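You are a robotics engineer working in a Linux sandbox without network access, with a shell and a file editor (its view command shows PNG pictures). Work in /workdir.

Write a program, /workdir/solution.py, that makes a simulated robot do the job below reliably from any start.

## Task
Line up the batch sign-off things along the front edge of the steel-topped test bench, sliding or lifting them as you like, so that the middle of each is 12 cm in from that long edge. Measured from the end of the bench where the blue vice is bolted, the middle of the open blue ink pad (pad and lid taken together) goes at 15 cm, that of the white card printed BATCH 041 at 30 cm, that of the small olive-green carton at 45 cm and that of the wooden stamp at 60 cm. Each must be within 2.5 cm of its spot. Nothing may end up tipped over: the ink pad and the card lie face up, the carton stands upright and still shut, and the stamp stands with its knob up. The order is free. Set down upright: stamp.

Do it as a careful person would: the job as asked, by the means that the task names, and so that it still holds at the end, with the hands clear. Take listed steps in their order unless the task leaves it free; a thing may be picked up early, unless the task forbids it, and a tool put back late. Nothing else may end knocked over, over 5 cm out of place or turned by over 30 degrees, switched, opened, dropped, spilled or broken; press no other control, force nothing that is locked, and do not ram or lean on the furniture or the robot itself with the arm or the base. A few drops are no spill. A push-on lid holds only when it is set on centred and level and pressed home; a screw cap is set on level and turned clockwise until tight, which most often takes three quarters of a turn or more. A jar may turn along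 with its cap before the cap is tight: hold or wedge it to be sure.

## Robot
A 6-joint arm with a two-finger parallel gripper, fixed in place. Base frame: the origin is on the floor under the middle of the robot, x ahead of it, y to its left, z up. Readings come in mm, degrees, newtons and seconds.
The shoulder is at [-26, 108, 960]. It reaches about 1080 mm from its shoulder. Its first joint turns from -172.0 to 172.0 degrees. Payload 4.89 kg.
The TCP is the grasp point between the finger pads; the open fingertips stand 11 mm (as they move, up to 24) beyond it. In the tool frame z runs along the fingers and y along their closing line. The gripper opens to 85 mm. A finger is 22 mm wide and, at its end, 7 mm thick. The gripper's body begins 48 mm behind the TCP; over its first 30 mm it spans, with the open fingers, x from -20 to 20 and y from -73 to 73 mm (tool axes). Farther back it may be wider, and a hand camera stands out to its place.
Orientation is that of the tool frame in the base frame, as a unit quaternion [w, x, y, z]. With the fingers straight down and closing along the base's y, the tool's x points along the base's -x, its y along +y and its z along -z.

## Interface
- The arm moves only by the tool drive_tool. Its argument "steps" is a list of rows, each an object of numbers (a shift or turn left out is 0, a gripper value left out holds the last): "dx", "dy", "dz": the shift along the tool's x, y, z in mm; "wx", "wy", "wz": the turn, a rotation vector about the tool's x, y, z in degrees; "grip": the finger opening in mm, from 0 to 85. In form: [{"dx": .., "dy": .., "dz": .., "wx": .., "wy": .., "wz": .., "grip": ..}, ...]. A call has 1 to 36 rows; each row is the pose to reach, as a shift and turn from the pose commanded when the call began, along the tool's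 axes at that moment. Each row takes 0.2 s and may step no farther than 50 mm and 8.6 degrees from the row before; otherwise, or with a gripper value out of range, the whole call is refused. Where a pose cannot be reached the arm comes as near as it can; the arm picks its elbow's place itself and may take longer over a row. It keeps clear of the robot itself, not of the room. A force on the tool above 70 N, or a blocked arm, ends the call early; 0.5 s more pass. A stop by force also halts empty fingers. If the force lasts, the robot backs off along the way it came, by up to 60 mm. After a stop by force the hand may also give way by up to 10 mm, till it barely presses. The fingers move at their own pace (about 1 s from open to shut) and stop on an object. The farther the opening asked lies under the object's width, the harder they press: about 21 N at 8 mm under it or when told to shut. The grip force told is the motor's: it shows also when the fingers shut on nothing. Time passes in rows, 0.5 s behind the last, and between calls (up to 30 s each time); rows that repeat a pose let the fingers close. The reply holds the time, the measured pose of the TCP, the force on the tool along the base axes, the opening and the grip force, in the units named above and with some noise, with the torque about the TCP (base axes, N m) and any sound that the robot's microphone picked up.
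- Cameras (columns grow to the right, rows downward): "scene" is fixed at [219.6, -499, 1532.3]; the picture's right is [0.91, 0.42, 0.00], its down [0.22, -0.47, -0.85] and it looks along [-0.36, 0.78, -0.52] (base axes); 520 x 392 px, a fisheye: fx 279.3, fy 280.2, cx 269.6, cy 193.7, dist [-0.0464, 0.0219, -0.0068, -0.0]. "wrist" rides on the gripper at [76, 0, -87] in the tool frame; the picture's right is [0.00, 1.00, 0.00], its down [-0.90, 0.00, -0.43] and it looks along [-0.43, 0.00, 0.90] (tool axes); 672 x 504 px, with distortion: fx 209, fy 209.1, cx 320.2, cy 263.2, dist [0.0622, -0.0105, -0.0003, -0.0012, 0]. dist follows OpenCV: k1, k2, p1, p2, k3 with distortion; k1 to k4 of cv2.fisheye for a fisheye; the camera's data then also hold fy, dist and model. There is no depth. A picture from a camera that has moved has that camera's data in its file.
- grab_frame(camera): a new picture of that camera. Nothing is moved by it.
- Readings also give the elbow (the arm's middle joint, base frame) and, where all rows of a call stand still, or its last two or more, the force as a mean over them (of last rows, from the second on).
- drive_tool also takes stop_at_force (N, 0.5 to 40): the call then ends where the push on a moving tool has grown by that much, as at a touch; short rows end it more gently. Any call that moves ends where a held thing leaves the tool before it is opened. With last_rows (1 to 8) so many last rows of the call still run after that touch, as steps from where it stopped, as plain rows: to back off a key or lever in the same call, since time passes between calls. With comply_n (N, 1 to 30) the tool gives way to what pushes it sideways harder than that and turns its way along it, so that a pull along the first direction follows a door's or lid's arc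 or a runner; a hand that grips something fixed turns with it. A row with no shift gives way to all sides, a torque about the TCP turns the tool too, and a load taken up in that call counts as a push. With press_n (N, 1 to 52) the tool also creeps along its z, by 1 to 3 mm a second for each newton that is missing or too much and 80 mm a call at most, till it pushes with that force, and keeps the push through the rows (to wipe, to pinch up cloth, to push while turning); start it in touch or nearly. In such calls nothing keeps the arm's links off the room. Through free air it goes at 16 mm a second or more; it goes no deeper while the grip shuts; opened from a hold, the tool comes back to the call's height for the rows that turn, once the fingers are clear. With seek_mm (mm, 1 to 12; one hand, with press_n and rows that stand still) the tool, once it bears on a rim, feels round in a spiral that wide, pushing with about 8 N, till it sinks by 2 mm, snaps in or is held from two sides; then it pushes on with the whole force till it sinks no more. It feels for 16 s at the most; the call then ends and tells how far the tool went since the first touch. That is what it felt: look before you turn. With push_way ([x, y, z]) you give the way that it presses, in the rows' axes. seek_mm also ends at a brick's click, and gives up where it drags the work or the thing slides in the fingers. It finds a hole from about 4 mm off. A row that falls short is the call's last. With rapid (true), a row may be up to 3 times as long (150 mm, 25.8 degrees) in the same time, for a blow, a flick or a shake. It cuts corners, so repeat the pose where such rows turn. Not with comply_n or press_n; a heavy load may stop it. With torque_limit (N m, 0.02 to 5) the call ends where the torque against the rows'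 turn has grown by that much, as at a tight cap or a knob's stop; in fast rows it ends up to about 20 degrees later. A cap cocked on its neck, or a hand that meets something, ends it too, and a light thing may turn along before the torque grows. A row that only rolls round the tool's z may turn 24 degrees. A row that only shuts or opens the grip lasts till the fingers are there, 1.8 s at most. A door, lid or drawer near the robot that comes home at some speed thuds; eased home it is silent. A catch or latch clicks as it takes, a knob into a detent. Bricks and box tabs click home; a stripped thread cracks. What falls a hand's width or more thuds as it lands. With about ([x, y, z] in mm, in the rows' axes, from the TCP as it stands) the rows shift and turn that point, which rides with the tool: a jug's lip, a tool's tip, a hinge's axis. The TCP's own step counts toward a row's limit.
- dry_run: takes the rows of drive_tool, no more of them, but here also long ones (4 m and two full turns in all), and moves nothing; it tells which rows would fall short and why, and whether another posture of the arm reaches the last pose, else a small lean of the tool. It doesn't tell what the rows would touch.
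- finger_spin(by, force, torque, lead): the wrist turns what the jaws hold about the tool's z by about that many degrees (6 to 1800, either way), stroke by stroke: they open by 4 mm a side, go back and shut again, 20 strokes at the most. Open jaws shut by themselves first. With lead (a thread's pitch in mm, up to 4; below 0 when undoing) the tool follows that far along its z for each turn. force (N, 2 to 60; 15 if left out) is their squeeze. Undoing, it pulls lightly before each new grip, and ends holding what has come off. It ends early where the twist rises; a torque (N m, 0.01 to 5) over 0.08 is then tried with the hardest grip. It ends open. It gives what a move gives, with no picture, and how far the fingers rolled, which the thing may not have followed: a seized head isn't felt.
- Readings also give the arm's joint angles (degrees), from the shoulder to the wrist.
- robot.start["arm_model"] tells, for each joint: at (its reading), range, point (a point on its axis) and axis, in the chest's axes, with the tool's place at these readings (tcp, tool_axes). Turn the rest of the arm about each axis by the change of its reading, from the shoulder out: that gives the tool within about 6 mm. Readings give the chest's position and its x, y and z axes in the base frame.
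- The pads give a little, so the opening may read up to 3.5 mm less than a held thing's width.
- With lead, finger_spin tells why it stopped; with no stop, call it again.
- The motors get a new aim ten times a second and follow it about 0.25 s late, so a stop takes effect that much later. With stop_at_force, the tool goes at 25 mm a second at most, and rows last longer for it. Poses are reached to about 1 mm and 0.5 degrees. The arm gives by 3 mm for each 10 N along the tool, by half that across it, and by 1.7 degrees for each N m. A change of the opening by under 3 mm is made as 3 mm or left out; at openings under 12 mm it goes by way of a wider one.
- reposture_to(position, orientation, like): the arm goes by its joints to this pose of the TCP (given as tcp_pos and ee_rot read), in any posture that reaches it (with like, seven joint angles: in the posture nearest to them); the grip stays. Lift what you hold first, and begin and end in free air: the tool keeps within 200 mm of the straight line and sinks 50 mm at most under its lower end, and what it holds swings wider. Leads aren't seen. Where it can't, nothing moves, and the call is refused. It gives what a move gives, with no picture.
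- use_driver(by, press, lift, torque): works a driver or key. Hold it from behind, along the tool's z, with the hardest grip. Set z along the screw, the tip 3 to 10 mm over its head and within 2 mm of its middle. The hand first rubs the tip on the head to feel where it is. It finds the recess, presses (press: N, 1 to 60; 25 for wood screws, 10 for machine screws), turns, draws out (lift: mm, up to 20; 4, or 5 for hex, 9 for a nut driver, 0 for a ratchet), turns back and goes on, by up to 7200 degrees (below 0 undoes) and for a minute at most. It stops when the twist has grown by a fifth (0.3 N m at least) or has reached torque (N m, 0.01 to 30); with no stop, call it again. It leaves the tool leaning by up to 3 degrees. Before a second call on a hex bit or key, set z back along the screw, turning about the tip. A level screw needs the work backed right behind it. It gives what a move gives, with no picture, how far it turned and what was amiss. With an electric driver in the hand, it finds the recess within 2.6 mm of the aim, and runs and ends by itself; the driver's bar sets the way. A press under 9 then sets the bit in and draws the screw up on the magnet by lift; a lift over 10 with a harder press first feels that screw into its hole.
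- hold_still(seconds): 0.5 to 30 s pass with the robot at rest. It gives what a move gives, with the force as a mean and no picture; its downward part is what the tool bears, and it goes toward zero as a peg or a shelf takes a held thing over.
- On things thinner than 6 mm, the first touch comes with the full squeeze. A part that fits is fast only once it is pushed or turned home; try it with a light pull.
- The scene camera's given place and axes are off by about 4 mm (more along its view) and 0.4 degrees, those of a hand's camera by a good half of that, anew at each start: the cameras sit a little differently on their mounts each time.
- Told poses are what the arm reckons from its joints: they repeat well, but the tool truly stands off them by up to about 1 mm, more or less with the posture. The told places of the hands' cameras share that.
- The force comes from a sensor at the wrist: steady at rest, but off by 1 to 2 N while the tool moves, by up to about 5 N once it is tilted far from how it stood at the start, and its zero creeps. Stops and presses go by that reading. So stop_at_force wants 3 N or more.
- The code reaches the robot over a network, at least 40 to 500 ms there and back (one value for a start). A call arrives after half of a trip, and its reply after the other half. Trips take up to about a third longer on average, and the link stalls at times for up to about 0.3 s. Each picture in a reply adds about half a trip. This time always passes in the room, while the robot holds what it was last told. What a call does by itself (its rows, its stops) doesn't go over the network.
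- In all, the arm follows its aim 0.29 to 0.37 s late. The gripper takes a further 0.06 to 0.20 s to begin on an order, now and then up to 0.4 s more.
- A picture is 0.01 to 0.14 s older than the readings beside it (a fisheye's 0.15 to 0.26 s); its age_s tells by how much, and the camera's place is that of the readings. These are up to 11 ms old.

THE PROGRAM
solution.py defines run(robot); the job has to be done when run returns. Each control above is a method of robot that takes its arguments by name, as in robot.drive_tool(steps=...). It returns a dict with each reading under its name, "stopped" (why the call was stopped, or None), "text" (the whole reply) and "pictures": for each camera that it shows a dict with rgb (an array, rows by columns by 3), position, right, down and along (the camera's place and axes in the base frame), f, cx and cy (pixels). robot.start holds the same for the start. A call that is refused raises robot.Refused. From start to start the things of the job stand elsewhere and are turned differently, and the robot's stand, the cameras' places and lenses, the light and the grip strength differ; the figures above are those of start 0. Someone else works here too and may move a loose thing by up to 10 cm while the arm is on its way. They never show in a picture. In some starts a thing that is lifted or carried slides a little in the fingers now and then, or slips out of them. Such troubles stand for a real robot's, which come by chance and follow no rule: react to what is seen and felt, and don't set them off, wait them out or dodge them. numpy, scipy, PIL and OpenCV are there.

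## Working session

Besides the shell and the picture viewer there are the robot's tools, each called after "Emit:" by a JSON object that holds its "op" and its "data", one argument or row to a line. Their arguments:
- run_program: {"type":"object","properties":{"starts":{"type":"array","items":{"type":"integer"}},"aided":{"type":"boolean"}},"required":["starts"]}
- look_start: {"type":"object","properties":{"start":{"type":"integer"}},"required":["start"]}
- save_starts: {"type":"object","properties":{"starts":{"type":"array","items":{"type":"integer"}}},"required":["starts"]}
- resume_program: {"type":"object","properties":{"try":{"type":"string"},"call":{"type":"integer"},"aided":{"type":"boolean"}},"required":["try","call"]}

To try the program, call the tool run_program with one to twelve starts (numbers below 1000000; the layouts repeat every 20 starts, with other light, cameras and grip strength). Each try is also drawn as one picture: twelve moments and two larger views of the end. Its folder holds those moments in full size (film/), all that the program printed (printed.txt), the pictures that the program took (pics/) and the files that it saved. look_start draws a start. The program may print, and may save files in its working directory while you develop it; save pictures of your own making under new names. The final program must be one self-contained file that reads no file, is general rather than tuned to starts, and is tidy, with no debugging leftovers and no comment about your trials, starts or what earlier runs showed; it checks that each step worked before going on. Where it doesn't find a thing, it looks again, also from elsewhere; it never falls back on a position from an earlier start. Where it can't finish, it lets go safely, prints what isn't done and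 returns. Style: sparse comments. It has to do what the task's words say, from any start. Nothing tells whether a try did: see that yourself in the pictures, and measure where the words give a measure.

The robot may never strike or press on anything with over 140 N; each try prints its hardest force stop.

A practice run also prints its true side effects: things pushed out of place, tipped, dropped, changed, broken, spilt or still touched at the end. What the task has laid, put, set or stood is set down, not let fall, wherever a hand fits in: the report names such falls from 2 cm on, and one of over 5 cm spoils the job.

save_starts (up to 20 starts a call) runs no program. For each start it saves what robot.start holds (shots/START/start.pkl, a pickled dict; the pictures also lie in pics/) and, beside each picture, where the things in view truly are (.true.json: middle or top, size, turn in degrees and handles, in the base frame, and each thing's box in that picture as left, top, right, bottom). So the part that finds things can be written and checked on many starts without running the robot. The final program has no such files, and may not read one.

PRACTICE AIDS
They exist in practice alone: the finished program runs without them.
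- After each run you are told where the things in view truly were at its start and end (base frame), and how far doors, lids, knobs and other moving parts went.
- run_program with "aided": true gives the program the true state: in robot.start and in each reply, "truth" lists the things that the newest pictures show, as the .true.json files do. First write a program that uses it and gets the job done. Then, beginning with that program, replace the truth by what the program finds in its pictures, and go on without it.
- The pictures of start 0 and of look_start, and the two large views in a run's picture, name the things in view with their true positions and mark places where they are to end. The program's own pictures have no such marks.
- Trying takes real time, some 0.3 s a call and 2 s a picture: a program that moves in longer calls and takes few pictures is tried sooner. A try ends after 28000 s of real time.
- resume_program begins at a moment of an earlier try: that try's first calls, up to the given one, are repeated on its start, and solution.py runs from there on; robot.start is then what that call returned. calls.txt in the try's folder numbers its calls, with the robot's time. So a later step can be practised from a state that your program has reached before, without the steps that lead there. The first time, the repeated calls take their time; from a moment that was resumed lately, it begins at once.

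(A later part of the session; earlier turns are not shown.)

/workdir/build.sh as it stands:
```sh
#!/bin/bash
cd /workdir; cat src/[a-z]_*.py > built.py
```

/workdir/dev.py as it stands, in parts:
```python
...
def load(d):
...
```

```bash
cd /workdir && cat src/d_arm.py src/e_plan.py
```

```text
FINGERS_DOWN = Rotation.from_matrix(np.diag([-1.0, 1, -1]))
WIDE = 85


class Arm:
    """Moves the hand through poses (u, v, z, heading, roll, pitch) in a chosen upright frame."""

    def __init__(self, robot):
        self.robot = robot
        self.state = robot.start
        self.frame = Frame(np.zeros(3), 0)
        model = robot.start['arm_model']
        points, axes = np.array(model['point']), np.array(model['axis'])
        self.pivot = np.array(robot.start['chest position']) + points[0]
        self.offset = abs((points[6] - points[0]) @ axes[1])
        self.links = sum(np.linalg.norm(np.cross(points[b] - points[a], axes[1])) for a, b in ((1, 3), (3, 4)))
        self.wrist = np.linalg.norm(np.cross(points[5] - points[4], axes[1]))
        self.tool = np.linalg.norm(np.cross(np.array(model['tcp']) - points[5], axes[5]))

    def polar(self, uv):
        """Distance and heading from the arm's first axis."""
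        d = np.asarray(uv)[..., :2] - self.frame.from_base(self.pivot)[:2]
        heading = np.degrees(np.arctan2(d[..., 1], d[..., 0]))
        return np.hypot(d[..., 0], d[..., 1]), wrap(heading + self.frame.heading) - self.frame.heading

    def reach(self, z, lean=0):
        """The farthest distance at this height, with the fingers leaning outward by so much."""
        out, up = self.tool * unit(90 - lean)
        rise = self.frame.origin[2] + z + up - self.pivot[2]
        return np.hypot(np.sqrt((self.links - 9) ** 2 - rise ** 2) + self.wrist + out, self.offset)

    def can_turn_to(self, hand):
        return np.abs(hand[..., 2] - self.polar(hand)[1] + 10) < 155

    def orientation(self):
        w, x, y, z = self.state['ee_rot']
        return Rotation.from_quat([x, y, z, w])

    def pose(self):
        at = self.frame.from_base(self.state['tcp_pos'])
        turn = self.orientation() * FINGERS_DOWN.inv()
        _, _, z, w = turn.as_quat()
        yaw = 2 * np.degrees(np.arctan2(z, w))
        tilt = (Rotation.from_euler('z', -yaw, degrees=True) * turn).as_rotvec(degrees=True)
        middle = self.polar(at)[1] - 10
        return np.r_[at, middle + wrap(yaw - self.frame.heading - middle), tilt[:2]]

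    def row(self, pose):
        back = self.orientation().inv()
        turn = (Rotation.from_euler('z', pose[3] + self.frame.heading, degrees=True)
                * Rotation.from_rotvec([*pose[4:], 0], degrees=True) * FINGERS_DOWN)
        shift = back.apply(self.frame.to_base(pose[:3]) - self.state['tcp_pos'])
        return dict(zip(('dx', 'dy', 'dz', 'wx', 'wy', 'wz'),
                        map(float, np.r_[shift, (back * turn).as_rotvec(degrees=True)])))

    def drive(self, rows, **options):
        self.state = self.robot.drive_tool(steps=rows, **options)
        return not self.state['stopped']

    def follow(self, poses, step=36, turn=7, **options):
        """Go through the poses by at most this step and turn a row; False if stopped or short."""
        path = np.array([self.pose()] + [np.r_[p, np.zeros(6 - len(p))] for p in poses])
        legs = np.diff(path, axis=0)
        times = np.r_[0, np.cumsum(np.maximum(np.linalg.norm(legs[:, :3], axis=1) / step,
                                              np.linalg.norm(legs[:, 3:], axis=1) / turn) + 1e-6)]
        count = int(np.ceil(times[-1])) + 2
        pace = np.minimum(np.minimum(np.arange(1, count + 1), np.arange(count, 0, -1)) / 3, 1)
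        stations = np.cumsum(pace) / pace.sum() * times[-1]
        path = np.stack([np.interp(stations, times, column) for column in path.T], -1)
        path = np.r_[path, path[-1:]]
        for part in np.array_split(path, int(np.ceil(len(path) / min(36, 165 // turn)))):
            if not self.drive([self.row(p) for p in part], **options):
                return False
        miss = self.pose() - path[-1]
        return np.linalg.norm(miss[:3]) < 6 and np.linalg.norm(miss[3:]) < 4

    def at_height(self, z):
        pose = self.pose()
        pose[2] = z
        return pose

    def within_reach(self, pose, lean=0):
        """The pose, drawn in toward the arm as far as needed."""
        pose = np.array(pose, float)
        distance, heading = self.polar(pose)
        pose[:2] -= max(0, distance - self.reach(pose[2], lean)) * unit(heading)
        return pose

    def grip(self, opening):
        if abs(self.state['grip_width'] - opening) > 2:
            self.drive([{'grip': float(opening)}])

    def holding(self, width):
        return abs(self.state['grip_width'] - width + 1) < 5 and self.state['gripper_force'] > 5

    def picture(self):
        return self.robot.grab_frame(camera='wrist')['pictures']['wrist']


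STRIP = 296           # depth of the bench's working strip; its equipment stands behind
LIFT = 12             # things are carried low, so that a slip does no harm
MAP_US, MAP_VS = np.arange(-300, 1500, 2), np.arange(-300, 700, 2)


def distance_map(things):
    """Signed distance to the nearest of these things' footprints."""
    result = np.full((len(MAP_US), len(MAP_VS)), 200, np.float32)
    for thing in things:
        du, dv = (MAP_US - thing.pose[0])[:, None], MAP_VS - thing.pose[1]
        c, s = unit(thing.pose[2])
        x, y = np.abs(c * du + s * dv) - thing.half[0], np.abs(c * dv - s * du) - thing.half[1]
        result = np.minimum(result, np.hypot(x.clip(0), y.clip(0)) + np.maximum(x, y).clip(None, 0))
    return result.astype(np.float32)


def least(values, points, places, headings):
    """The map's least value under the points of a body; places and headings broadcast."""
    stride = np.array([len(MAP_VS), 1])
    cell = np.rint((places - (MAP_US[0], MAP_VS[0])) / 2).astype(int) @ stride
    turned = posed(points, np.stack(np.broadcast_arrays(0, 0, headings), -1))
    result = np.inf
    for shift in np.moveaxis(np.rint(turned / 2).astype(int) @ stride, -1, 0):
        result = np.minimum(result, values.take(cell + shift, mode='clip'))
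    return result


def hand_parts(hold, opening, lift):
    """Outlines of the hand's parts in the held thing's frame, each with the height of its underside."""
    z, y = hold.height + lift, opening / 2
    parts = [(np.r_[outline(11, 4, 0, y + 4, 6), outline(11, 4, 0, -y - 4, 6)], z - fingertip(opening) - 3),
             (outline(20, y + 33, step=8), z + 6),
             (np.r_[outline(40, 45, step=12), outline(30, 25, -70, step=12)], z + 62)]
    return [(posed(points, (0, hold.side, hold.turn)), bottom) for points, bottom in parts]


@dataclass
class Move:
    thing: Thing
    hold: Hold
    path: np.ndarray

    def swept(self):
        """Distance map of the room that this move needs."""
        points = np.concatenate([outline(*self.thing.half)[:, :2]]
                                + [p for p, _ in hand_parts(self.hold, self.hold.opening, 0)[:2]])
        free = np.ones((len(MAP_US), len(MAP_VS)), np.uint8)
        for a, b in zip(self.path, self.path[1:]):
            for pose in between(a, b):
                cells = (posed(points, pose) - (MAP_US[0], MAP_VS[0]))[:, ::-1] / 2
                cv2.fillConvexPoly(free, cv2.convexHull(np.int32(cells)), 0)
        return 2 * cv2.distanceTransform(free, cv2.DIST_L2, 3)


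def length(delta):
    return np.linalg.norm(delta * (1, 1, 0.9), axis=-1)


def between(a, b):
    return np.linspace(a, b, int(length(b - a) / 4) + 2)


class Planner:
    """Finds low paths for one thing among the others."""

    def __init__(self, arm, thing, others, margin):
        self.arm, self.thing, self.margin = arm, thing, margin
        self.others = [t for t in others if t is not thing and t.pose is not None]
        self.body = outline(*thing.half, step=6)[:, :2]
        self.lift = LIFT if thing.width else 0
        self.maps = {}

    def gap(self, parts, places, headings):
        result = np.inf
        for points, bottom in parts:
            taller = tuple(t for t in self.others if t.height > bottom)
            if taller not in self.maps:
                self.maps[taller] = distance_map(taller)
            result = np.minimum(result, least(self.maps[taller], points, places, headings))
        return result

    def open_hand(self, hold, places, headings):
        return self.gap(hand_parts(hold, hold.opening, 0), places, headings)

    def room(self, hold, places, headings):
        """Room to the other things and to the back of the strip while the thing is moved."""
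        parts = [(self.body, self.lift / 2)] + hand_parts(hold, self.thing.width or hold.closed, self.lift / 2)
        low = np.concatenate([points for points, _ in parts[:3]])
        depth = posed(low, np.stack(np.broadcast_arrays(0, 0, headings), -1))[..., 1].max(-1)
        return self.gap(parts, places, headings), STRIP - places[..., 1] - depth

    def toll(self, hold, places, headings):
        """Cost per mm of passing these poses; infinite where they are barred."""
        start = self.thing.pose
        gap, back = self.room(hold, places, headings)
        start_gap, start_back = self.room(hold, start[:2], start[2])
        away = np.linalg.norm(places - start[:2], axis=-1)
        ease = np.maximum(away - 15, 0) / 4 - 2.5
        hand = hold.hand(np.stack(np.broadcast_arrays(places[..., 0], places[..., 1], headings), -1))
        rim = places.min(-1)
        free = ((gap >= np.minimum(self.margin, start_gap + ease)) & (back >= np.minimum(0, start_back + ease))
                & (rim >= np.minimum(45, start[:2].min() + ease)) & self.arm.can_turn_to(self.unwound(hand))
                & (self.arm.polar(hand)[0] <= max(self.arm.reach(hold.height + LIFT),
                                                  self.arm.polar(hold.hand(start))[0] + 2)))
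        cost = (1 + 30 * ramp(gap, 30, 0) ** 2 + 30 * ramp(back, 25, -10) ** 2 + 6 * ramp(rim, 100, 20) ** 2
                + ramp(self.gap([(self.body, 0)], places, headings), 10, -20))
        return np.where(free, cost, np.inf)

    def unwound(self, hand):
        return hand + (0, 0, self.winding)

    def holds(self):
        """The holds that the open hand has room for, best first."""
        start, ranked = self.thing.pose, []
        for order, hold in enumerate(self.thing.holds):
            hand = hold.hand(start)
            swing = abs(wrap(hand[2] - self.arm.polar(hand)[1] + 10))
            gap = self.open_hand(hold, start[:2], start[2])
            back = self.room(hold, start[:2], start[2])[1]
            if gap >= self.margin and swing < 155:
                ranked.append((min(gap, 20) + min(back, 5) - order // 2 * 3 - swing / 40, order, hold))
        return [hold for _, _, hold in sorted(ranked, reverse=True)]

    def plan(self, keep_out=None):
        """A move to the thing's spot, or, given a map of room to keep out of, to any place clear of it."""
        start = self.thing.pose
        if not self.thing.width and self.gap([(self.body, 0)], start[:2], start[2]) < -6:
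            return None
        for hold in self.holds()[:3]:
            path = self.search(hold, keep_out)
            if path is not None:
                return Move(self.thing, hold, path)
        return None

    def search(self, hold, keep_out):
        start = self.thing.pose
        hand = hold.hand(start)
        middle = self.arm.polar(hand)[1] - 10
        self.winding = middle + wrap(hand[2] - middle) - hand[2]
        ticks = [np.arange(-int(start[0] // 10), int(max(950 - start[0], 60) // 10)),
                 np.arange(-int(start[1] // 10), int(max(STRIP - start[1], 20) // 10)), np.arange(-12, 13)]
        nodes = np.stack(np.meshgrid(*ticks, indexing='ij'), -1) * (10, 10, 15) + start
        places, headings = nodes[:, :, :1, :2], nodes[:1, :1, :, 2]
        toll = self.toll(hold, places, headings)
        nodes = nodes.reshape(-1, 3)
        cost, before = dijkstra(lattice(toll), directed=False, return_predecessors=True,
                                indices=length(nodes - start).argmin())

        def fits(places, headings):
            return np.minimum(self.gap([(self.body, 0)], places, headings), self.open_hand(hold, places, headings))

        if keep_out is None:
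            ends = [np.r_[self.thing.spot, h] for h in 90 * (np.round(start[2] / 90) + np.arange(-2, 3))]
            ends = [end for end in ends if abs(end[2] - start[2]) <= 180 and fits(end[:2], end[2]) >= self.margin]
            near = [length(nodes - end).argmin() for end in ends]
            total = [cost[n] + 20 * abs(wrap(end[2] - self.thing.square, 180)) for n, end in zip(near, ends)]
        else:
            spare = np.minimum(fits(places, headings), least(keep_out, self.body, places, headings)).ravel()
            safe = (spare >= self.margin + 6) & (nodes[:, :2].min(1) > max(self.thing.half) + 10)
            near = np.flatnonzero(safe & (length(nodes - start) > 15))
            ends, total = nodes[near], cost[near] + 150 * ramp(spare[near], 35, 10)
        if not np.isfinite(total).any():
            return None
        choice = np.argmin(total)
        chain = [near[choice]]
        while before[chain[-1]] >= 0:
            chain.append(before[chain[-1]])
        path = self.straighten(hold, np.r_[nodes[chain[::-1]], [ends[choice]]])
        return path + (0, 0, self.winding)

    def straighten(self, hold, path):
        def price(a, b):
            poses = between(a, b)
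            return self.toll(hold, poses[:, :2], poses[:, 2]).mean() * (length(b - a) + 1e-6)

        spent = np.r_[0, np.cumsum([min(price(a, b), 1e3) for a, b in zip(path, path[1:])])]
        kept = [0]
        while kept[-1] < len(path) - 1:
            i = kept[-1]
            j = i + 1
            while j + 1 < len(path) and price(path[i], path[j + 1]) <= 1.03 * (spent[j + 1] - spent[i]) + 3:
                j += 1
            kept.append(j)
        return path[kept]


def lattice(toll):
    """The graph of neighbouring grid poses."""
    index = np.arange(toll.size).reshape(toll.shape)
    edges = []
    for move in product((-1, 0, 1), repeat=3):
        if move > (0, 0, 0):
            a, b = (tuple(slice(max(0, s * m), n + min(0, s * m)) for m, n in zip(move, toll.shape))
                    for s in (-1, 1))
            weight = (toll[a] + toll[b]) / 2 * length(np.multiply(move, (10, 10, 15)))
            open_ = np.isfinite(weight)
            edges.append((weight[open_], index[a][open_], index[b][open_]))
    weight, rows, cols = map(np.concatenate, zip(*edges))
    return sparse.csr_matrix((weight, (rows, cols)), shape=(toll.size, toll.size))


def make_way(arm, thing, things, margin):
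    """A move that takes another thing out of this one's way."""
    others = [t for t in things if t is not thing and t.pose is not None]
    for count in range(1, len(others) + 1):
        for group in combinations(others, count):
            wanted = Planner(arm, thing, [t for t in others if t not in group], margin).plan()
            if wanted is None:
                continue
            keep_out = wanted.swept()
            for other in group:
                body = patch(*other.half, step=6)
                if other.seen and least(keep_out, body, other.pose[:2], other.pose[2]) < margin + 4:
                    move = Planner(arm, other, things, margin).plan(keep_out)
                    if move:
                        return move
    return None
```

```bash
cd /workdir && cat src/f_job.py debug_tail.py
```

```text
HOVER = 130           # the hand clears everything on the strip at this height
CAMERA_BEHIND = 76
GOOD, GOOD_ENOUGH = 8, 17
MOST_MOVES = 30


class Job:
    def __init__(self, robot):
        self.robot = robot
        self.arm = Arm(robot)
        self.things = job_things()
        self.bench = None
        self.sideways = self.rise = 0.0
        self.tint = None

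    # Looking

    def view(self):
        self.arm.grip(WIDE)
        view = View(self.arm.picture())
        view.position += (0, 0, self.rise) - self.sideways * view.axes[0]
        return view

    def travel(self, pose, lean=0):
        """Go to a pose by way of a safe height."""
        arm = self.arm
        pose = arm.within_reach(pose, lean)
        legs = [arm.at_height(HOVER)] if arm.pose()[2] < HOVER - 5 else []
        if not arm.follow(legs + [pose]) and arm.state['stopped']:
            raise Trouble('the arm was stopped on its way')

    def view_from(self, u, v, z):
        """A picture with the camera over this place and the fingers at this height."""
        self.travel([u, v + CAMERA_BEHIND, z, 90])
        return self.view()

    def front_rim(self, view, span=4):
        """A point of the front edge abreast of the camera, and the edge's heading, in the arm's frame."""
        frame = self.arm.frame
        rim = find_rim(view, frame, np.arange(90 - span, 90.5 + span), lambda p: np.abs(p[:, 1]) < 150)
        if rim is None or rim[2] < 300:
            return None
        normal, u = unit(rim[0]), frame.from_base(view.position)[0]
        return np.array([u, (rim[1] - u * normal[0]) / normal[1], 0]), rim[0] - 90

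    def set_frame(self, origin, turn=0.0):
        frame = self.arm.frame
        self.arm.frame = Frame(frame.to_base(origin), wrap(frame.heading + turn))

    def find_front(self, view, level):
        """From a first glimpse of the edge, set the frame on it and return two views of it."""
        arm = self.arm
        arm.frame = Frame(np.array([*arm.pivot[:2], level - 280]), 0)
        rim = find_rim(view, arm.frame, range(-120, 121), lambda p: np.hypot(*p.T) > 250)
        if rim is None or not 200 < rim[1] < 800:
            return None
        self.set_frame([*rim[1] * unit(rim[0]), 0], rim[0] - 90)
        outer = self.view_from(0, -80, 280)
        rim = self.front_rim(outer, 8)
        if rim is None:
            return None
        self.set_frame(*rim)
        inner = self.view_from(0, 110, 280)
        rims = [self.front_rim(v) for v in (outer, inner)]
        if None in rims:
            return None
        eyes = [arm.frame.from_base(v.position) for v in (outer, inner)]
        slopes = [(eye[1] - rim[0][1]) / eye[2] for eye, rim in zip(eyes, rims)]
        z = (rims[1][0][1] - rims[0][0][1]) / (slopes[0] - slopes[1])
        if abs(z) > 130:
            return None
        self.set_frame([0, rims[0][0][1] + slopes[0] * z, z])
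        return [outer, inner]

    def find_end(self, view):
        """Move along the edge to the end with the vice, set the frame there and return its view."""
        def end(view):
            rim = find_rim(view, self.arm.frame, range(-2, 3), lambda p: (p[:, 1] > 15) & (p[:, 1] < 240))
            if rim is None or rim[2] < 120 or abs(rim[0]) > 3:
                return None
            return (rim[1] - 100 * unit(rim[0])[1]) / unit(rim[0])[0]

        for attempt in range(5):
            u = end(view)
            here = self.arm.frame.from_base(view.position)[0]
            if u is None or attempt % 2:
                u = here - 200
            view = self.view_from(u + 70, 100 + 15 * attempt, 260)
            u, rim = end(view), self.front_rim(view)
            if u is not None and rim is not None:
                self.set_frame([u, rim[0][1], 0])
                if shows_vice(view, self.arm.frame):
                    return view
        return None

    def find_bench(self):
        arm = self.arm
        home = arm.pose()
        level = max(home[2], 1090)
        view = View(self.robot.start['pictures']['wrist'])
        for heading in (None, 45, 0, 80, -45):
            if heading is not None:
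                arm.frame = Frame(np.array([*arm.pivot[:2], level - 280]), 0)
                self.travel([*520 * unit(heading), 280, heading])
                view = self.view()
            views = self.find_front(view, level)
            corner = views and self.find_end(views[-1])
            if corner:
                break
        else:
            raise Trouble('the bench with the vice was not found')
        views += [corner, self.view_from(560, 90, 230)]
        self.sideways = sideways_error(views, np.array(arm.state['tcp_pos']))
        for view in views:
            view.position -= self.sideways * view.axes[0]
        self.set_frame([self.sideways, 0, 0])
        near, far = self.front_rim(corner), self.front_rim(views[-1])
        if near and far:
            slope = (far[0][1] - near[0][1]) / (far[0][0] - near[0][0])
            self.set_frame([0, near[0][1] - slope * near[0][0], 0], np.degrees(np.arctan(slope)))
        self.bench = arm.frame
        colours = [c for c in (steel_colour(v, self.bench) for v in views) if c is not None]
        self.tint = np.median([c / c[1] for c in colours], 0)
        for view in views[1:]:
            self.spot_things(view, self.things, everywhere=True)

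    def feel_height(self):
        """Touch the bare top, since the pictures give its height only roughly."""
        arm = self.arm
        free = distance_map([t for t in self.things if t.pose is not None])
        places = np.array(list(product(range(120, 700, 20), range(50, 220, 20))), float)
        for _ in range(3):
            room = least(free, patch(45, 60, step=15), places, 0.0)
            place = places[np.argmax(np.minimum(room, 120) - places[:, 1] / 20)]
            self.travel([*place, HOVER, 90])
            arm.grip(30)
            arm.follow([[*place, fingertip(30) - 15, 90]], step=6, stop_at_force=4)
            touched, z = arm.state['stopped'], arm.pose()[2] - fingertip(30)
            self.withdraw()
            if touched and abs(z) < 13:
                self.rise += z
                self.set_frame([0, 0, z])
                self.bench = arm.frame
                return
            places = places[np.linalg.norm(places - place, axis=1) > 90]
        raise Trouble('the top of the bench was not felt')

    def spot_things(self, view, things, everywhere=False):
        """Update the things that this picture shows well; for the others, note where they seem to be."""
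        colour = steel_colour(view, self.bench)
        steel = self.tint * (160 if colour is None else colour[1])
        eye = self.bench.from_base(view.position)
        hints = {}
        for thing in things:
            span = 1.5 * eye[2]
            window = np.array([max(eye[0] - span, 0), eye[0] + span, max(eye[1] - span, -10), STRIP + 90])
            if thing.pose is not None and not everywhere:
                near = np.repeat(thing.pose[:2], 2) + (-130, 130, -130, 130)
                window = np.where((1, 0, 1, 0), np.maximum(window, near), np.minimum(window, near))
            if window[1] - window[0] < 10 or window[3] - window[2] < 10:
                continue
            score, pose = match(thing, view, self.bench, steel, window)
            if score < 0.75 * thing.sure:
                continue
            slant = np.hypot(*(pose[:2] - eye[:2])) / (eye[2] - thing.looks[0][1])
            if score >= thing.sure and slant <= thing.slant:
                thing.pose, thing.seen = pose, True
            else:
                hints[thing] = pose
        return hints

    def look_for(self, thing):
        """Look from several places near where the thing was, then along the whole strip."""
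        def look(u, v, z, everywhere):
            view = self.view_from(u, v, z)
            return self.spot_things(view, [t for t in self.things if not t.seen], everywhere).get(thing)

        stations = []
        if thing.pose is not None:
            u, v = thing.pose[:2]
            stations = [(u + du, v + dv, z, False) for du, dv, z in
                        ((0, -20, 200), (110, -10, 170), (-110, -10, 170), (0, 50, 200), (0, -80, 200))]
        stations += [(u, v, 220, True) for u, v in
                     ((800, 70), (550, 190), (330, 190), (120, 120), (400, 50), (650, 50), (800, 200), (950, 90))]
        for station in stations:
            hint = look(*station)
            if not thing.seen and hint is not None:
                look(hint[0], hint[1] - 20, 160, True)
            if thing.seen:
                return

    def survey(self):
        """See every thing afresh: someone may have moved it."""
        for thing in self.things:
            thing.seen = False
        here = self.arm.pose()[0]
        for thing in sorted(self.things, key=lambda t: 0 if t.pose is None else abs(t.pose[0] - here)):
            if not thing.seen:
                self.look_for(thing)

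    # Handling

    def withdraw(self):
        """Rise straight up, clear of everything."""
        arm = self.arm
        if arm.pose()[2] < HOVER - 5:
            arm.follow([arm.at_height(HOVER)], step=20)

    def lean_for(self, hand):
        """The outward lean that brings a far place within reach, and its roll and pitch."""
        distance, heading = self.arm.polar(hand)
        lean = next((a for a in range(0, 35, 5) if self.arm.reach(HOVER, a) >= distance), 35)
        return lean, lean * unit(heading - hand[2] - 90)

    def approach(self, move):
        """Hover over the thing and look again; the move as it then stands, or None if things have changed."""
        thing, hold = move.thing, move.hold
        before = {t: t.pose for t in self.things if t.pose is not None}
        hand = hold.hand(move.path[0])
        lean, tilt = self.lean_for(hand)
        self.travel([*hand[:2], HOVER, hand[2], *tilt], lean)
        thing.seen = False
        hints = self.spot_things(self.view(), list(before))
        if not thing.seen:
            if thing not in hints or np.hypot(*(hints[thing] - thing.pose)[:2]) > 8:
                return None
            thing.pose = np.r_[hints[thing][:2], thing.pose[2]]
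        if any(np.hypot(*(t.pose - pose)[:2]) > 9 for t, pose in before.items()):
            return None
        change = thing.pose - move.path[0]
        change[2] = wrap(change[2], thing.period)
        if abs(change[2]) < 10:
            move.path[0] += change
        return move

    def take(self, thing, hold, hand, tilt):
        """Lower the open hand round the thing and close it."""
        arm = self.arm
        arm.grip(hold.opening)
        if not arm.follow([[*hand[:2], arm.pose()[2], hand[2], *tilt]]):
            return False
        arm.follow([[*hand[:2], hold.height, hand[2], *tilt]], step=6, stop_at_force=4)
        if arm.pose()[2] > hold.height + 3:
            return False
        if thing.height < 20:
            # The tips swing down as they close; rise with them, so that they stay off the lid's floor.
            gaps = np.linspace(hold.opening, thing.width + 1, 4)[1:]
            z = arm.pose()[2]
            for gap in gaps:
                row = arm.row(arm.at_height(z + fingertip(gap) - fingertip(hold.opening)))
                arm.drive([row | {'grip': float(gap)}])
        arm.grip(hold.closed)
        return arm.holding(thing.width)

    def set_down(self, floor):
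        """Lower what is held until the bench bears it."""
        arm = self.arm
        arm.follow([arm.at_height(floor - 8)], step=3, stop_at_force=4)

    def carry(self, move):
        arm, thing, hold = self.arm, move.thing, move.hold
        hands = hold.hand(move.path)
        tilt = self.lean_for(hands[0])[1]
        if self.take(thing, hold, hands[0], tilt):
            floor = arm.pose()[2]
            way = [[*hand[:2], floor + LIFT, hand[2], *tilt] for hand in hands]
            if arm.follow(way[:1], step=5) and arm.holding(thing.width):
                arm.follow(way[1:], step=14, turn=4.5)
            if arm.holding(thing.width):
                self.set_down(floor)
            hand = arm.pose()
            heading = hand[3] - hold.turn
            thing.pose = np.r_[hand[:2] - hold.side * unit(heading + 90), heading]
        arm.grip(hold.opening)

    def slide(self, move):
        """Press on the flat thing with both fingertips and draw it along."""
        arm, thing, hold = self.arm, move.thing, move.hold
        hands = hold.hand(move.path)
        arm.grip(hold.opening)
        arm.follow([[*hands[0, :2], arm.pose()[2], hands[0, 2]]])
        arm.follow([[*hands[0, :2], hold.height - 6, hands[0, 2]]], step=6, stop_at_force=4)
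        if not arm.state['stopped'] or arm.pose()[2] > hold.height + 4:
            return
        if arm.drive([{}] * 6, press_n=7):
            z = arm.pose()[2]
            arm.follow([[*hand[:2], z, hand[2]] for hand in hands[1:]], step=8, turn=3, press_n=7)
        hand = arm.pose()
        thing.pose = np.r_[hand[:2], hand[3] - hold.turn]

    # The job

    def choose(self, todo, waiting):
        """The next move, and the thing for which the way is being cleared, if any."""
        for margin in (9, 4, 0):
            for group in ([waiting] if waiting in todo else [], todo):
                for thing in group:
                    move = Planner(self.arm, thing, self.things, margin).plan()
                    if move:
                        return move, None
                for thing in group:
                    move = make_way(self.arm, thing, self.things, margin)
                    if move:
                        return move, thing
        return None, None

    def line_up(self):
        self.find_bench()
        for thing in self.things:
            if not thing.seen:
                self.look_for(thing)
        self.feel_height()
        tries = dict.fromkeys(self.things, 0)
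        waiting = None
        for _ in range(MOST_MOVES):
            self.survey()
            todo = [t for t in self.things
                    if t.seen and t.off_spot() > (GOOD if tries[t] < 3 else GOOD_ENOUGH)]
            move, waiting = self.choose(sorted(todo, key=lambda t: tries[t] // 4), waiting)
            if move is None:
                return
            tries[move.thing] += 1
            if self.approach(move):
                (self.carry if move.thing.width else self.slide)(move)
                self.withdraw()
        self.survey()

    def let_go(self):
        """Set down whatever is still held and take the hand clear."""
        arm = self.arm
        if self.bench is not None:
            if arm.state['gripper_force'] > 5 and arm.state['grip_width'] > 10:
                self.set_down(arm.pose()[2] - LIFT)
                arm.grip(min(arm.state['grip_width'] + 20, WIDE))
            self.withdraw()

    def report(self):
        for thing in self.things:
            if not thing.seen:
                print(f'Not done: the {thing.name} was not seen standing right on the bench.')
            elif thing.off_spot() > GOOD_ENOUGH:
                print(f'Not done: the {thing.name} is {thing.off_spot():.0f} mm from its spot.')
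            else:
                print(f'The {thing.name} is in place, {thing.off_spot():.0f} mm from its spot.')


def run(robot):
    job = Job(robot)
    try:
        job.line_up()
    except (Trouble, robot.Refused) as trouble:
        print(f'Stopped: {trouble}.')
        job.let_go()
    job.report()


# ---- development only ----
import time as _time, pickle as _pickle
_run = run
def run(robot):
    out = open('dbg.txt', 'w')
    T = {}
    names = {'ink pad': ('ink pad', 180), 'batch card': ('batch card', 90), 'carton': ('small carton', 90), 'stamp': ('rubber stamp', 0)}
    S = {'t': 0, 'n': 0, 'job': None}
    pics = []
    def log(*a): print('%3d %6.1f' % (S['n'], S['t']), *a, file=out, flush=True)
    def true_frame():
        if 'front of the test bench' in T:
            return Frame(np.r_[np.array(T['front of the test bench']['top'][:2]) + [191 - 884, 615 - 106], 820.], -45)
    def tpose(n):
        f = true_frame()
        if f is None or names[n][0] not in T: return None
        t = T[names[n][0]]
        return np.r_[f.from_base(t['centre'])[:2], wrap(t['yaw'] + names[n][1] + 45), t['tilt'], t['foot_top_z'][0] - 820]
    class Proxy:
        start = robot.start; Refused = robot.Refused
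        def __getattr__(self, k):
            def call(**kw):
                r = getattr(robot, k)(**kw)
                S['n'] += 1; S['t'] = r.get('t', S['t'])
                old = {n: tpose(n) for n in names}
                T.update({t['name']: t for t in r.get('truth', [])})
                if r.get('stopped'): log('    stop:', r['stopped'][:45], r['tcp_pos'], r['wrist_force'], r['grip_width'])
                if 'text' in r and any(w in r['text'] for w in ('sound', 'thud', 'click')): log('    SOUND', [l for l in r['text'].split('\n') if any(w in l for w in ('sound', 'thud', 'click'))])
                for n in names:
                    p = tpose(n)
                    if p is not None and old[n] is not None and np.abs(p - old[n]).max() > 2.5: log('  TRUE', n, old[n].round(), '->', p.round())
                if k == 'grab_frame':
                    j = S['job']
                    pics.append((S['n'], {n: tpose(n) for n in names}, [t['name'] for t in r.get('truth', [])], {a: b for a, b in r['pictures']['wrist'].items() if a != 'rgb'}, cv2.imencode('.png', r['pictures']['wrist']['rgb'])[1], j.arm.frame.origin, j.arm.frame.heading, j.sideways, j.rise, j.tint))
                return r
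            return call
    T.update({t['name']: t for t in robot.start.get('truth', [])})
    def hook(cls, name, after=None, before=None):
        f = getattr(cls, name)
        def g(self, *a, **k):
            if before: before(self, *a)
            t0 = _time.process_time()
            r = f(self, *a, **k)
            if after: after(self, r, _time.process_time() - t0, *a)
            return r
        setattr(cls, name, g)
    def bench(j, r, dt):
        f = true_frame()
        if f: log('bench err', f.from_base(j.arm.frame.origin).round(1), round(j.arm.frame.heading + 45, 2), 'side %.1f rise %.1f' % (j.sideways, j.rise))
    def err(j, t):
        p = tpose(t.name)
        if t.pose is None: return t.name + ' none'
        s = '%s%s %s' % (t.name, '' if t.seen else ' UNSEEN', t.pose.round().astype(int))
        if p is not None:
            e = true_frame().from_base(j.bench.to_base([*t.pose[:2], 0]))[:2] - p[:2]
            s += ' e(%.0f,%.0f,%.0f)' % (*e, wrap(t.pose[2] - p[2], t.period))
        return s
    hook(Job, '__init__', lambda j, *a: S.update(job=j))
    hook(Job, 'find_bench', bench); hook(Job, 'feel_height', bench)
    hook(Job, 'survey', lambda j, r, dt: log('survey', ' | '.join(err(j, t) for t in j.things)))
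    hook(Job, 'choose', lambda j, r, dt, *a: log('choose %.1fs' % dt, r[0] and (r[0].thing.name, r[0].hold.turn, r[0].hold.opening, r[0].path.round().astype(int).tolist()), r[1] and 'PARK for ' + r[1].name))
    hook(Job, 'approach', lambda j, r, dt, m: log('approach', bool(r), err(j, m.thing)))
    hook(Job, 'take', lambda j, r, dt, *a: log('take', r, j.arm.pose().round(1)[2], j.arm.state['grip_width'], j.arm.state['gripper_force'], j.arm.state['wrist_force']))
    hook(Job, 'set_down', lambda j, r, dt, fl: log('set_down dz %.1f' % (j.arm.pose()[2] - fl), j.arm.state['grip_width']))
    try:
        _run(Proxy())
    finally:
        fin = {n: tpose(n) for n in names}
        log('FINAL', ' | '.join('%s %.0f tilt %.0f' % (t.name, np.hypot(*(fin[t.name][:2] - t.spot)), fin[t.name][3]) for t in S['job'].things if fin[t.name] is not None), 'pics', len(pics), 'cpu %.0f' % _time.process_time())
        _pickle.dump(pics, open('pics.pkl', 'wb'))
```

```bash
cd /workdir && python3 -c "
import pickle, numpy as np
s=pickle.load(open('shots/0/start.pkl','rb'))
m=s['arm_model']
for k,v in m.items(): print(k, np.round(v,2) if not isinstance(v,str) else v)
print(s.keys())
"; ls runs | tail -5; cat t_plan.py; cat mont.py
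```

```text
at [38.82 -2.24  0.   97.99 95.74 90.01 38.88]
range [[-170.  170.]
 [ -95.  112.]
 [   0.    0.]
 [   2.  164.]
 [ -66.  273.]
 [-170.  170.]
 [-175.  175.]]
point [[ 60.    0.    0. ]
 [-26.5 107.5   0. ]
 [-26.5 107.5   0. ]
 [ 42.6  -5.  424.7]
 [346.5 239.5 385.4]
 [266.9 338.5 385.4]
 [344.8 401.1 285.4]]
axis [[ 0.    0.    1.  ]
 [-0.63  0.78  0.  ]
 [ 0.    0.    0.  ]
 [-0.63  0.78  0.  ]
 [ 0.63 -0.78  0.  ]
 [-0.78 -0.63  0.  ]
 [ 0.   -0.   -1.  ]]
005_start2
005_start4
005_start6
005_start7
005_start9
import pickle, time, sys
from built import *
class R: start=pickle.load(open('shots/0/start.pkl','rb'))
def sim(poses, corner=(191,615), verbose=True):
    j=Job(R); j.arm.frame=Frame(np.r_[corner,820.],-45)
    for t,p in zip(j.things,poses): t.pose=np.array(p,float); t.seen=True
    waiting=None; log=[]
    for k in range(12):
        todo=[t for t in j.things if t.off_spot()>8]
        if not todo: return log
        t0=time.time(); m,waiting=j.choose(todo,waiting)
        if m is None: return log+['STUCK']
        if verbose: print(' %.1fs'%(time.time()-t0),m.thing.name,m.hold.turn,m.hold.opening,m.path.round().astype(int).tolist(),waiting and waiting.name)
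        log.append(m.thing.name+('*' if waiting else '')); m.thing.pose=m.path[-1].copy()
    return log+['LOOP']
if __name__=='__main__':
    a=Arm(R); print(a.pivot,a.offset,a.links,a.wrist,a.tool)
    print(sim([(649,149,115),(383,178,20),(509,170,30),(818,67,130)]))
    print(sim([(663,70,115),(375,135,20),(505,72,30),(869,19,130)]))
    print(sim([(649,149,115),(333,246,20),(457,221,30),(712,21,130)]))
import sys, cv2, numpy as np
out, cols, scale = sys.argv[1], int(sys.argv[2]), float(sys.argv[3])
ims=[]
for f in sys.argv[4:]:
    im=cv2.imread(f); im=cv2.resize(im,None,fx=scale,fy=scale,interpolation=cv2.INTER_AREA if scale<1 else cv2.INTER_CUBIC)
    cv2.putText(im,'/'.join(f.split('/')[-3::2]),(5,16),0,.5,(0,255,255),1); ims.append(im)
h=max(i.shape[0] for i in ims); w=max(i.shape[1] for i in ims)
ims=[cv2.copyMakeBorder(i,0,h-i.shape[0],0,w-i.shape[1],0) for i in ims]
while len(ims)%cols: ims.append(np.zeros_like(ims[0]))
cv2.imwrite(out,np.vstack([np.hstack(ims[i:i+cols]) for i in range(0,len(ims),cols)]))Traceback (most recent call last):
  File "<string>", line 5, in <module>
    for k,v in m.items(): print(k, np.round(v,2) if not isinstance(v,str) else v)
                                   ~~~~~~~~^^^^^
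    return _wrapfunc(a, 'round', decimals=decimals, out=out)
    return _wrapit(obj, method, *args, **kwds)
    result = getattr(arr, method)(*args, **kwds)
numpy._core._exceptions._UFuncOutputCastingError: Cannot cast ufunc 'multiply' output from dtype('float64') to dtype('bool') with casting rule 'same_kind'
```

```bash
cd /workdir && sed -i 's/self.wrist = np.linalg.norm(np.cross(points\[5\] - points\[4\], axes\[1\]))/self.wrist = np.linalg.norm(np.cross(points[6] - points[5], axes[6]))/' src/d_arm.py && cat > dbg.sh <<'E'
#!/bin/bash
cd /workdir; ./build.sh; cat built.py debug_tail.py > solution.py
E
chmod +x dbg.sh && ./dbg.sh && python3 t_plan.py
```

```text
[ 60.1   0.  960.3] 133.95589 817.0483498166432 99.94835988017216 242.08007209959328
 0.4s ink pad 0 85 [[649, 149, 115], [649, 139, 130], [609, 99, 130], [519, 49, 100], [439, 49, 70], [299, 89, 55], [150, 120, 90]] None
 0.2s batch card 0 56 [[383, 178, 20], [300, 120, 0]] None
 0.2s carton 0 70 [[509, 170, 30], [450, 120, 0]] None
 0.2s stamp 0 56 [[818, 67, 130], [678, 107, 160], [600, 120, 180]] None
['ink pad', 'batch card', 'carton', 'stamp']
 0.5s ink pad 0 85 [[663, 70, 115], [693, 90, 115], [673, 140, 85], [613, 200, 85], [243, 210, 85], [150, 120, 90]] None
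 0.2s batch card 0 56 [[375, 135, 20], [300, 120, 0]] None
 0.2s carton 0 70 [[505, 72, 30], [450, 120, 0]] None
 0.2s stamp 180 56 [[869, 19, -230], [819, 109, -200], [600, 120, -180]] None
['ink pad', 'batch card', 'carton', 'stamp']
 0.3s ink pad 0 85 [[649, 149, 115], [479, 99, 100], [359, 89, 85], [150, 120, 90]] None
 0.2s batch card 0 56 [[333, 246, 20], [300, 120, 0]] None
 0.2s carton 0 70 [[457, 221, 30], [450, 120, 0]] None
 0.2s stamp 0 56 [[712, 21, 130], [662, 101, 145], [600, 120, 180]] None
['ink pad', 'batch card', 'carton', 'stamp']
```

Emit:
{"op": "run_program", "data": {
  "starts": [0],
  "aided": true
}}

```text
start 0: the program ran to its end; ended at 243 s after 104 calls; force stops 0; side effects: none; picture: runs/006_start0/film.png
truly, at the start (base frame, mm): ink pad middle [756.0, 262.0, 828.0], turned -110.0 degrees; front of the test bench top [884.0, 106.0, 820.0], turned -135.0 degrees; batch card middle [563.0, 535.0, 821.0], turned -115.0 degrees; small carton middle [667.0, 410.0, 861.0], turned -105.0 degrees; rubber stamp middle [795.0, 91.0, 859.0], turned -95.0 degrees; small carton flap middle [668.0, 411.0, 904.0], turned to -0.0 degrees (shut 0.0, open 100.0); vice crank middle [484.0, 753.0, 914.0], turned to 0.0 degrees (shut 0.0, open 2520.0)
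truly, at the end (base frame, mm): ink pad middle [381.0, 591.0, 828.0], turned -135.0 degrees; front of the test bench top [884.0, 106.0, 820.0], turned -135.0 degrees; batch card middle [488.0, 487.0, 821.0], turned -135.0 degrees; small carton middle [593.0, 380.0, 861.0], turned -135.0 degrees; rubber stamp middle [701.0, 272.0, 859.0], turned -42.0 degrees; vice crank middle [484.0, 753.0, 914.0], turned to 0.0 degrees (shut 0.0, open 2520.0); vice jaw middle [573.0, 842.0, 874.0], slid to 0.0 (shut 0.0, open 28.0); small carton flap middle [594.0, 380.0, 904.0], turned to -0.0 degrees (shut 0.0, open 100.0); bench scale middle [710.0, 732.0, 829.0], turned -45.0 degrees; rejected valve middle [751.0, 557.0, 831.0], turned -40.0 degrees; rejected valve middle [764.0, 530.0, 831.0], turned -37.0 degrees; reject tray middle [774.0, 534.0, 840.0], turned -135.0 degrees; top bench drawer middle [557.0, 570.0, 615.0], slid to 0.0 (shut 0.0, open 380.0)
truly, parts that move: small carton flap turns from 0 (shut) to 100 (open) degrees: -0 at the start, -0 to -0 on the way, -0 at the end; vice crank turns from 0 (shut) to 2520 (open) degrees: 0 at the start, 0 to 0 on the way, 0 at the end; bench scale tare button slides from 0 (shut) to 2 (open) mm: -0 at the start, -0 to -0 on the way, -0 at the end; vice jaw slides from 0 (shut) to 28 (open) mm: 0 at the start, 0 to 0 on the way, 0 at the end; tally button slides from 0 (shut) to 4 (open) mm: -0 at the start, -0 to -0 on the way, -0 at the end; tally zero button slides from 0 (shut) to 4 (open) mm: -0 at the start, -0 to -0 on the way, -0 at the end; top bench drawer slides from 0 (shut) to 380 (open) mm: 0 at the start, 0 to 0 on the way, 0 at the end
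The ink pad is in place, 2 mm from its spot.
The batch card is in place, 6 mm from its spot.
The carton is in place, 3 mm from its spot.
The stamp is in place, 0 mm from its spot.
```

```bash
cd /workdir && cat runs/006_start0/dbg.txt
```

```text
  8   14.4 bench err [ 1.7 -1.5  0.5] 0.0 side -2.7 rise 0.0
 14   35.3     stop: stopped in row 10: the force on the tool chan [311.8, 562.8, 843.5] [0.2, 0.5, 1.3] 30.1
 15   38.0 bench err [ 1.7 -1.5 -1.2] 0.0 side -2.7 rise -1.6
 22   50.8 survey ink pad [646 152 115] e(-1,1,-0) | batch card [317 209  20] e(-1,1,0) | carton [479 195  29] e(-0,2,-1) | stamp [795  59 129] e(-1,1,-1)
 22   50.8 choose 0.3s ('ink pad', 0, 85, [[646, 152, 115], [506, 82, 115], [466, 72, 100], [396, 72, 85], [150, 120, 90]]) None
 24   54.3 approach True ink pad [646 153 115] e(-1,1,-0)
 30   69.5 take True 20.8 76.0 19.3 [0.0, -0.5, 0.5]
 31   71.6   TRUE ink pad [648. 150. 115.   0.   0.] -> [648. 149. 115.   0.  12.]
 32   76.7   TRUE ink pad [648. 149. 115.   0.  12.] -> [395.  70.  85.   1.  11.]
 33   81.9   TRUE ink pad [395.  70.  85.   1.  11.] -> [151. 117.  90.   0.  12.]
 34   84.2     stop: stopped in row 8: the force on the tool chang [357.6, 616.6, 839.4] [-0.3, -0.8, 1.4] 76.0
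 34   84.2   TRUE ink pad [151. 117.  90.   0.  12.] -> [151. 117.  90.   0.   0.]
 34   84.2 set_down dz -0.2 76.0
 42   98.4 survey ink pad [148 120  89] e(-1,1,-1) | batch card [317 208  20] e(-1,1,0) | carton [479 195  30] e(-1,2,-0) | stamp [795  59 129] e(-1,1,-1)
 42   98.4 choose 0.2s ('batch card', 0, 56, [[317, 208, 20], [300, 120, 0]]) None
 44  103.3 approach True batch card [319 209  20] e(1,1,-0)
 47  113.0     stop: stopped in row 21: the force on the tool chan [564.1, 535.9, 841.6] [0.1, -0.3, 1.8] 56.3
 49  119.0   TRUE batch card [320. 206.  20.   0.   0.] -> [303. 134.   3.   0.   0.]
 57  135.1 survey ink pad [147 120  90] e(-2,1,-0) | batch card [301 135   3] e(-1,0,-0) | carton [479 194  30] e(-1,1,-0) | stamp [795  59 130] e(-1,1,0)
 57  135.1 choose 0.1s ('batch card', 0, 56, [[301, 135, 3], [300, 120, 0]]) None
 59  140.1 approach True batch card [303 136   3] e(1,1,-0)
 62  149.7     stop: stopped in row 21: the force on the tool chan [501.3, 494.6, 841.8] [-0.2, -0.2, 1.8] 56.3
 64  153.9   TRUE batch card [303. 134.   3.   0.   0.] -> [301. 120.   0.   0.   0.]
 72  170.0 survey ink pad [148 120  90] e(-2,1,-0) | batch card [298 122   0] e(-1,1,0) | carton [479 194  30] e(-1,1,-0) | stamp [795  59 130] e(-1,1,-0)
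 72  170.0 choose 0.2s ('carton', 0, 70, [[479, 194, 30], [450, 120, 0]]) None
 74  174.2 approach True carton [481 195  30] e(1,2,-0)
 78  184.5 take True 58.6 49.6 16.2 [-0.4, 0.8, 3.4]
 79  186.6   TRUE carton [482. 192.  30.   0.   0.] -> [482. 192.  30.   0.  12.]
 80  189.4   TRUE carton [482. 192.  30.   0.  12.] -> [451. 119.   0.   1.  11.]
 81  191.7     stop: stopped in row 7: the force on the tool chang [594.3, 379.0, 877.6] [-0.3, 0.1, 1.4] 49.6
 81  191.7   TRUE carton [451. 119.   0.   1.  11.] -> [450. 118.   0.   1.   0.]
 81  191.7 set_down dz 0.2 49.6
 88  205.6 survey ink pad [148 120  90] e(-2,1,-0) | batch card [298 121   0] e(-1,0,0) | carton [449 121   0] e(0,1,0) | stamp [795  59 130] e(-1,1,-0)
 88  205.6 choose 0.2s ('stamp', 0, 56, [[795, 59, 130], [675, 109, 160], [600, 120, 180]]) None
 90  208.9 approach True stamp [794  60 128] e(-2,2,-2)
 94  219.1 take True 63.9 31.2 20.0 [-0.8, 0.6, 1.2]
 95  221.2   TRUE stamp [798.  57. -50.   0.   0.] -> [798.  57. -50.   0.  12.]
 96  225.7   TRUE stamp [798.  57. -50.   0.  12.] -> [603. 118.   3.   0.  11.]
 97  228.0     stop: stopped in row 8: the force on the tool chang [699.7, 273.6, 882.5] [-0.6, 0.6, 1.7] 31.2
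 97  228.0   TRUE stamp [603. 118.   3.   0.  11.] -> [603. 118.   3.   0.   0.]
 97  228.0 set_down dz -0.2 31.2
104  242.4 survey ink pad [148 120  89] e(-2,1,-1) | batch card [294 121   0] e(-4,0,0) | carton [447 121   0] e(-1,1,-0) | stamp [600 120   3] e(-2,0,-0)
104  242.4 choose 0.0s None None
104  242.4 FINAL ink pad 3 tilt 0 | batch card 1 tilt 0 | carton 2 tilt 0 | stamp 4 tilt 0 pics 26 cpu 11
```

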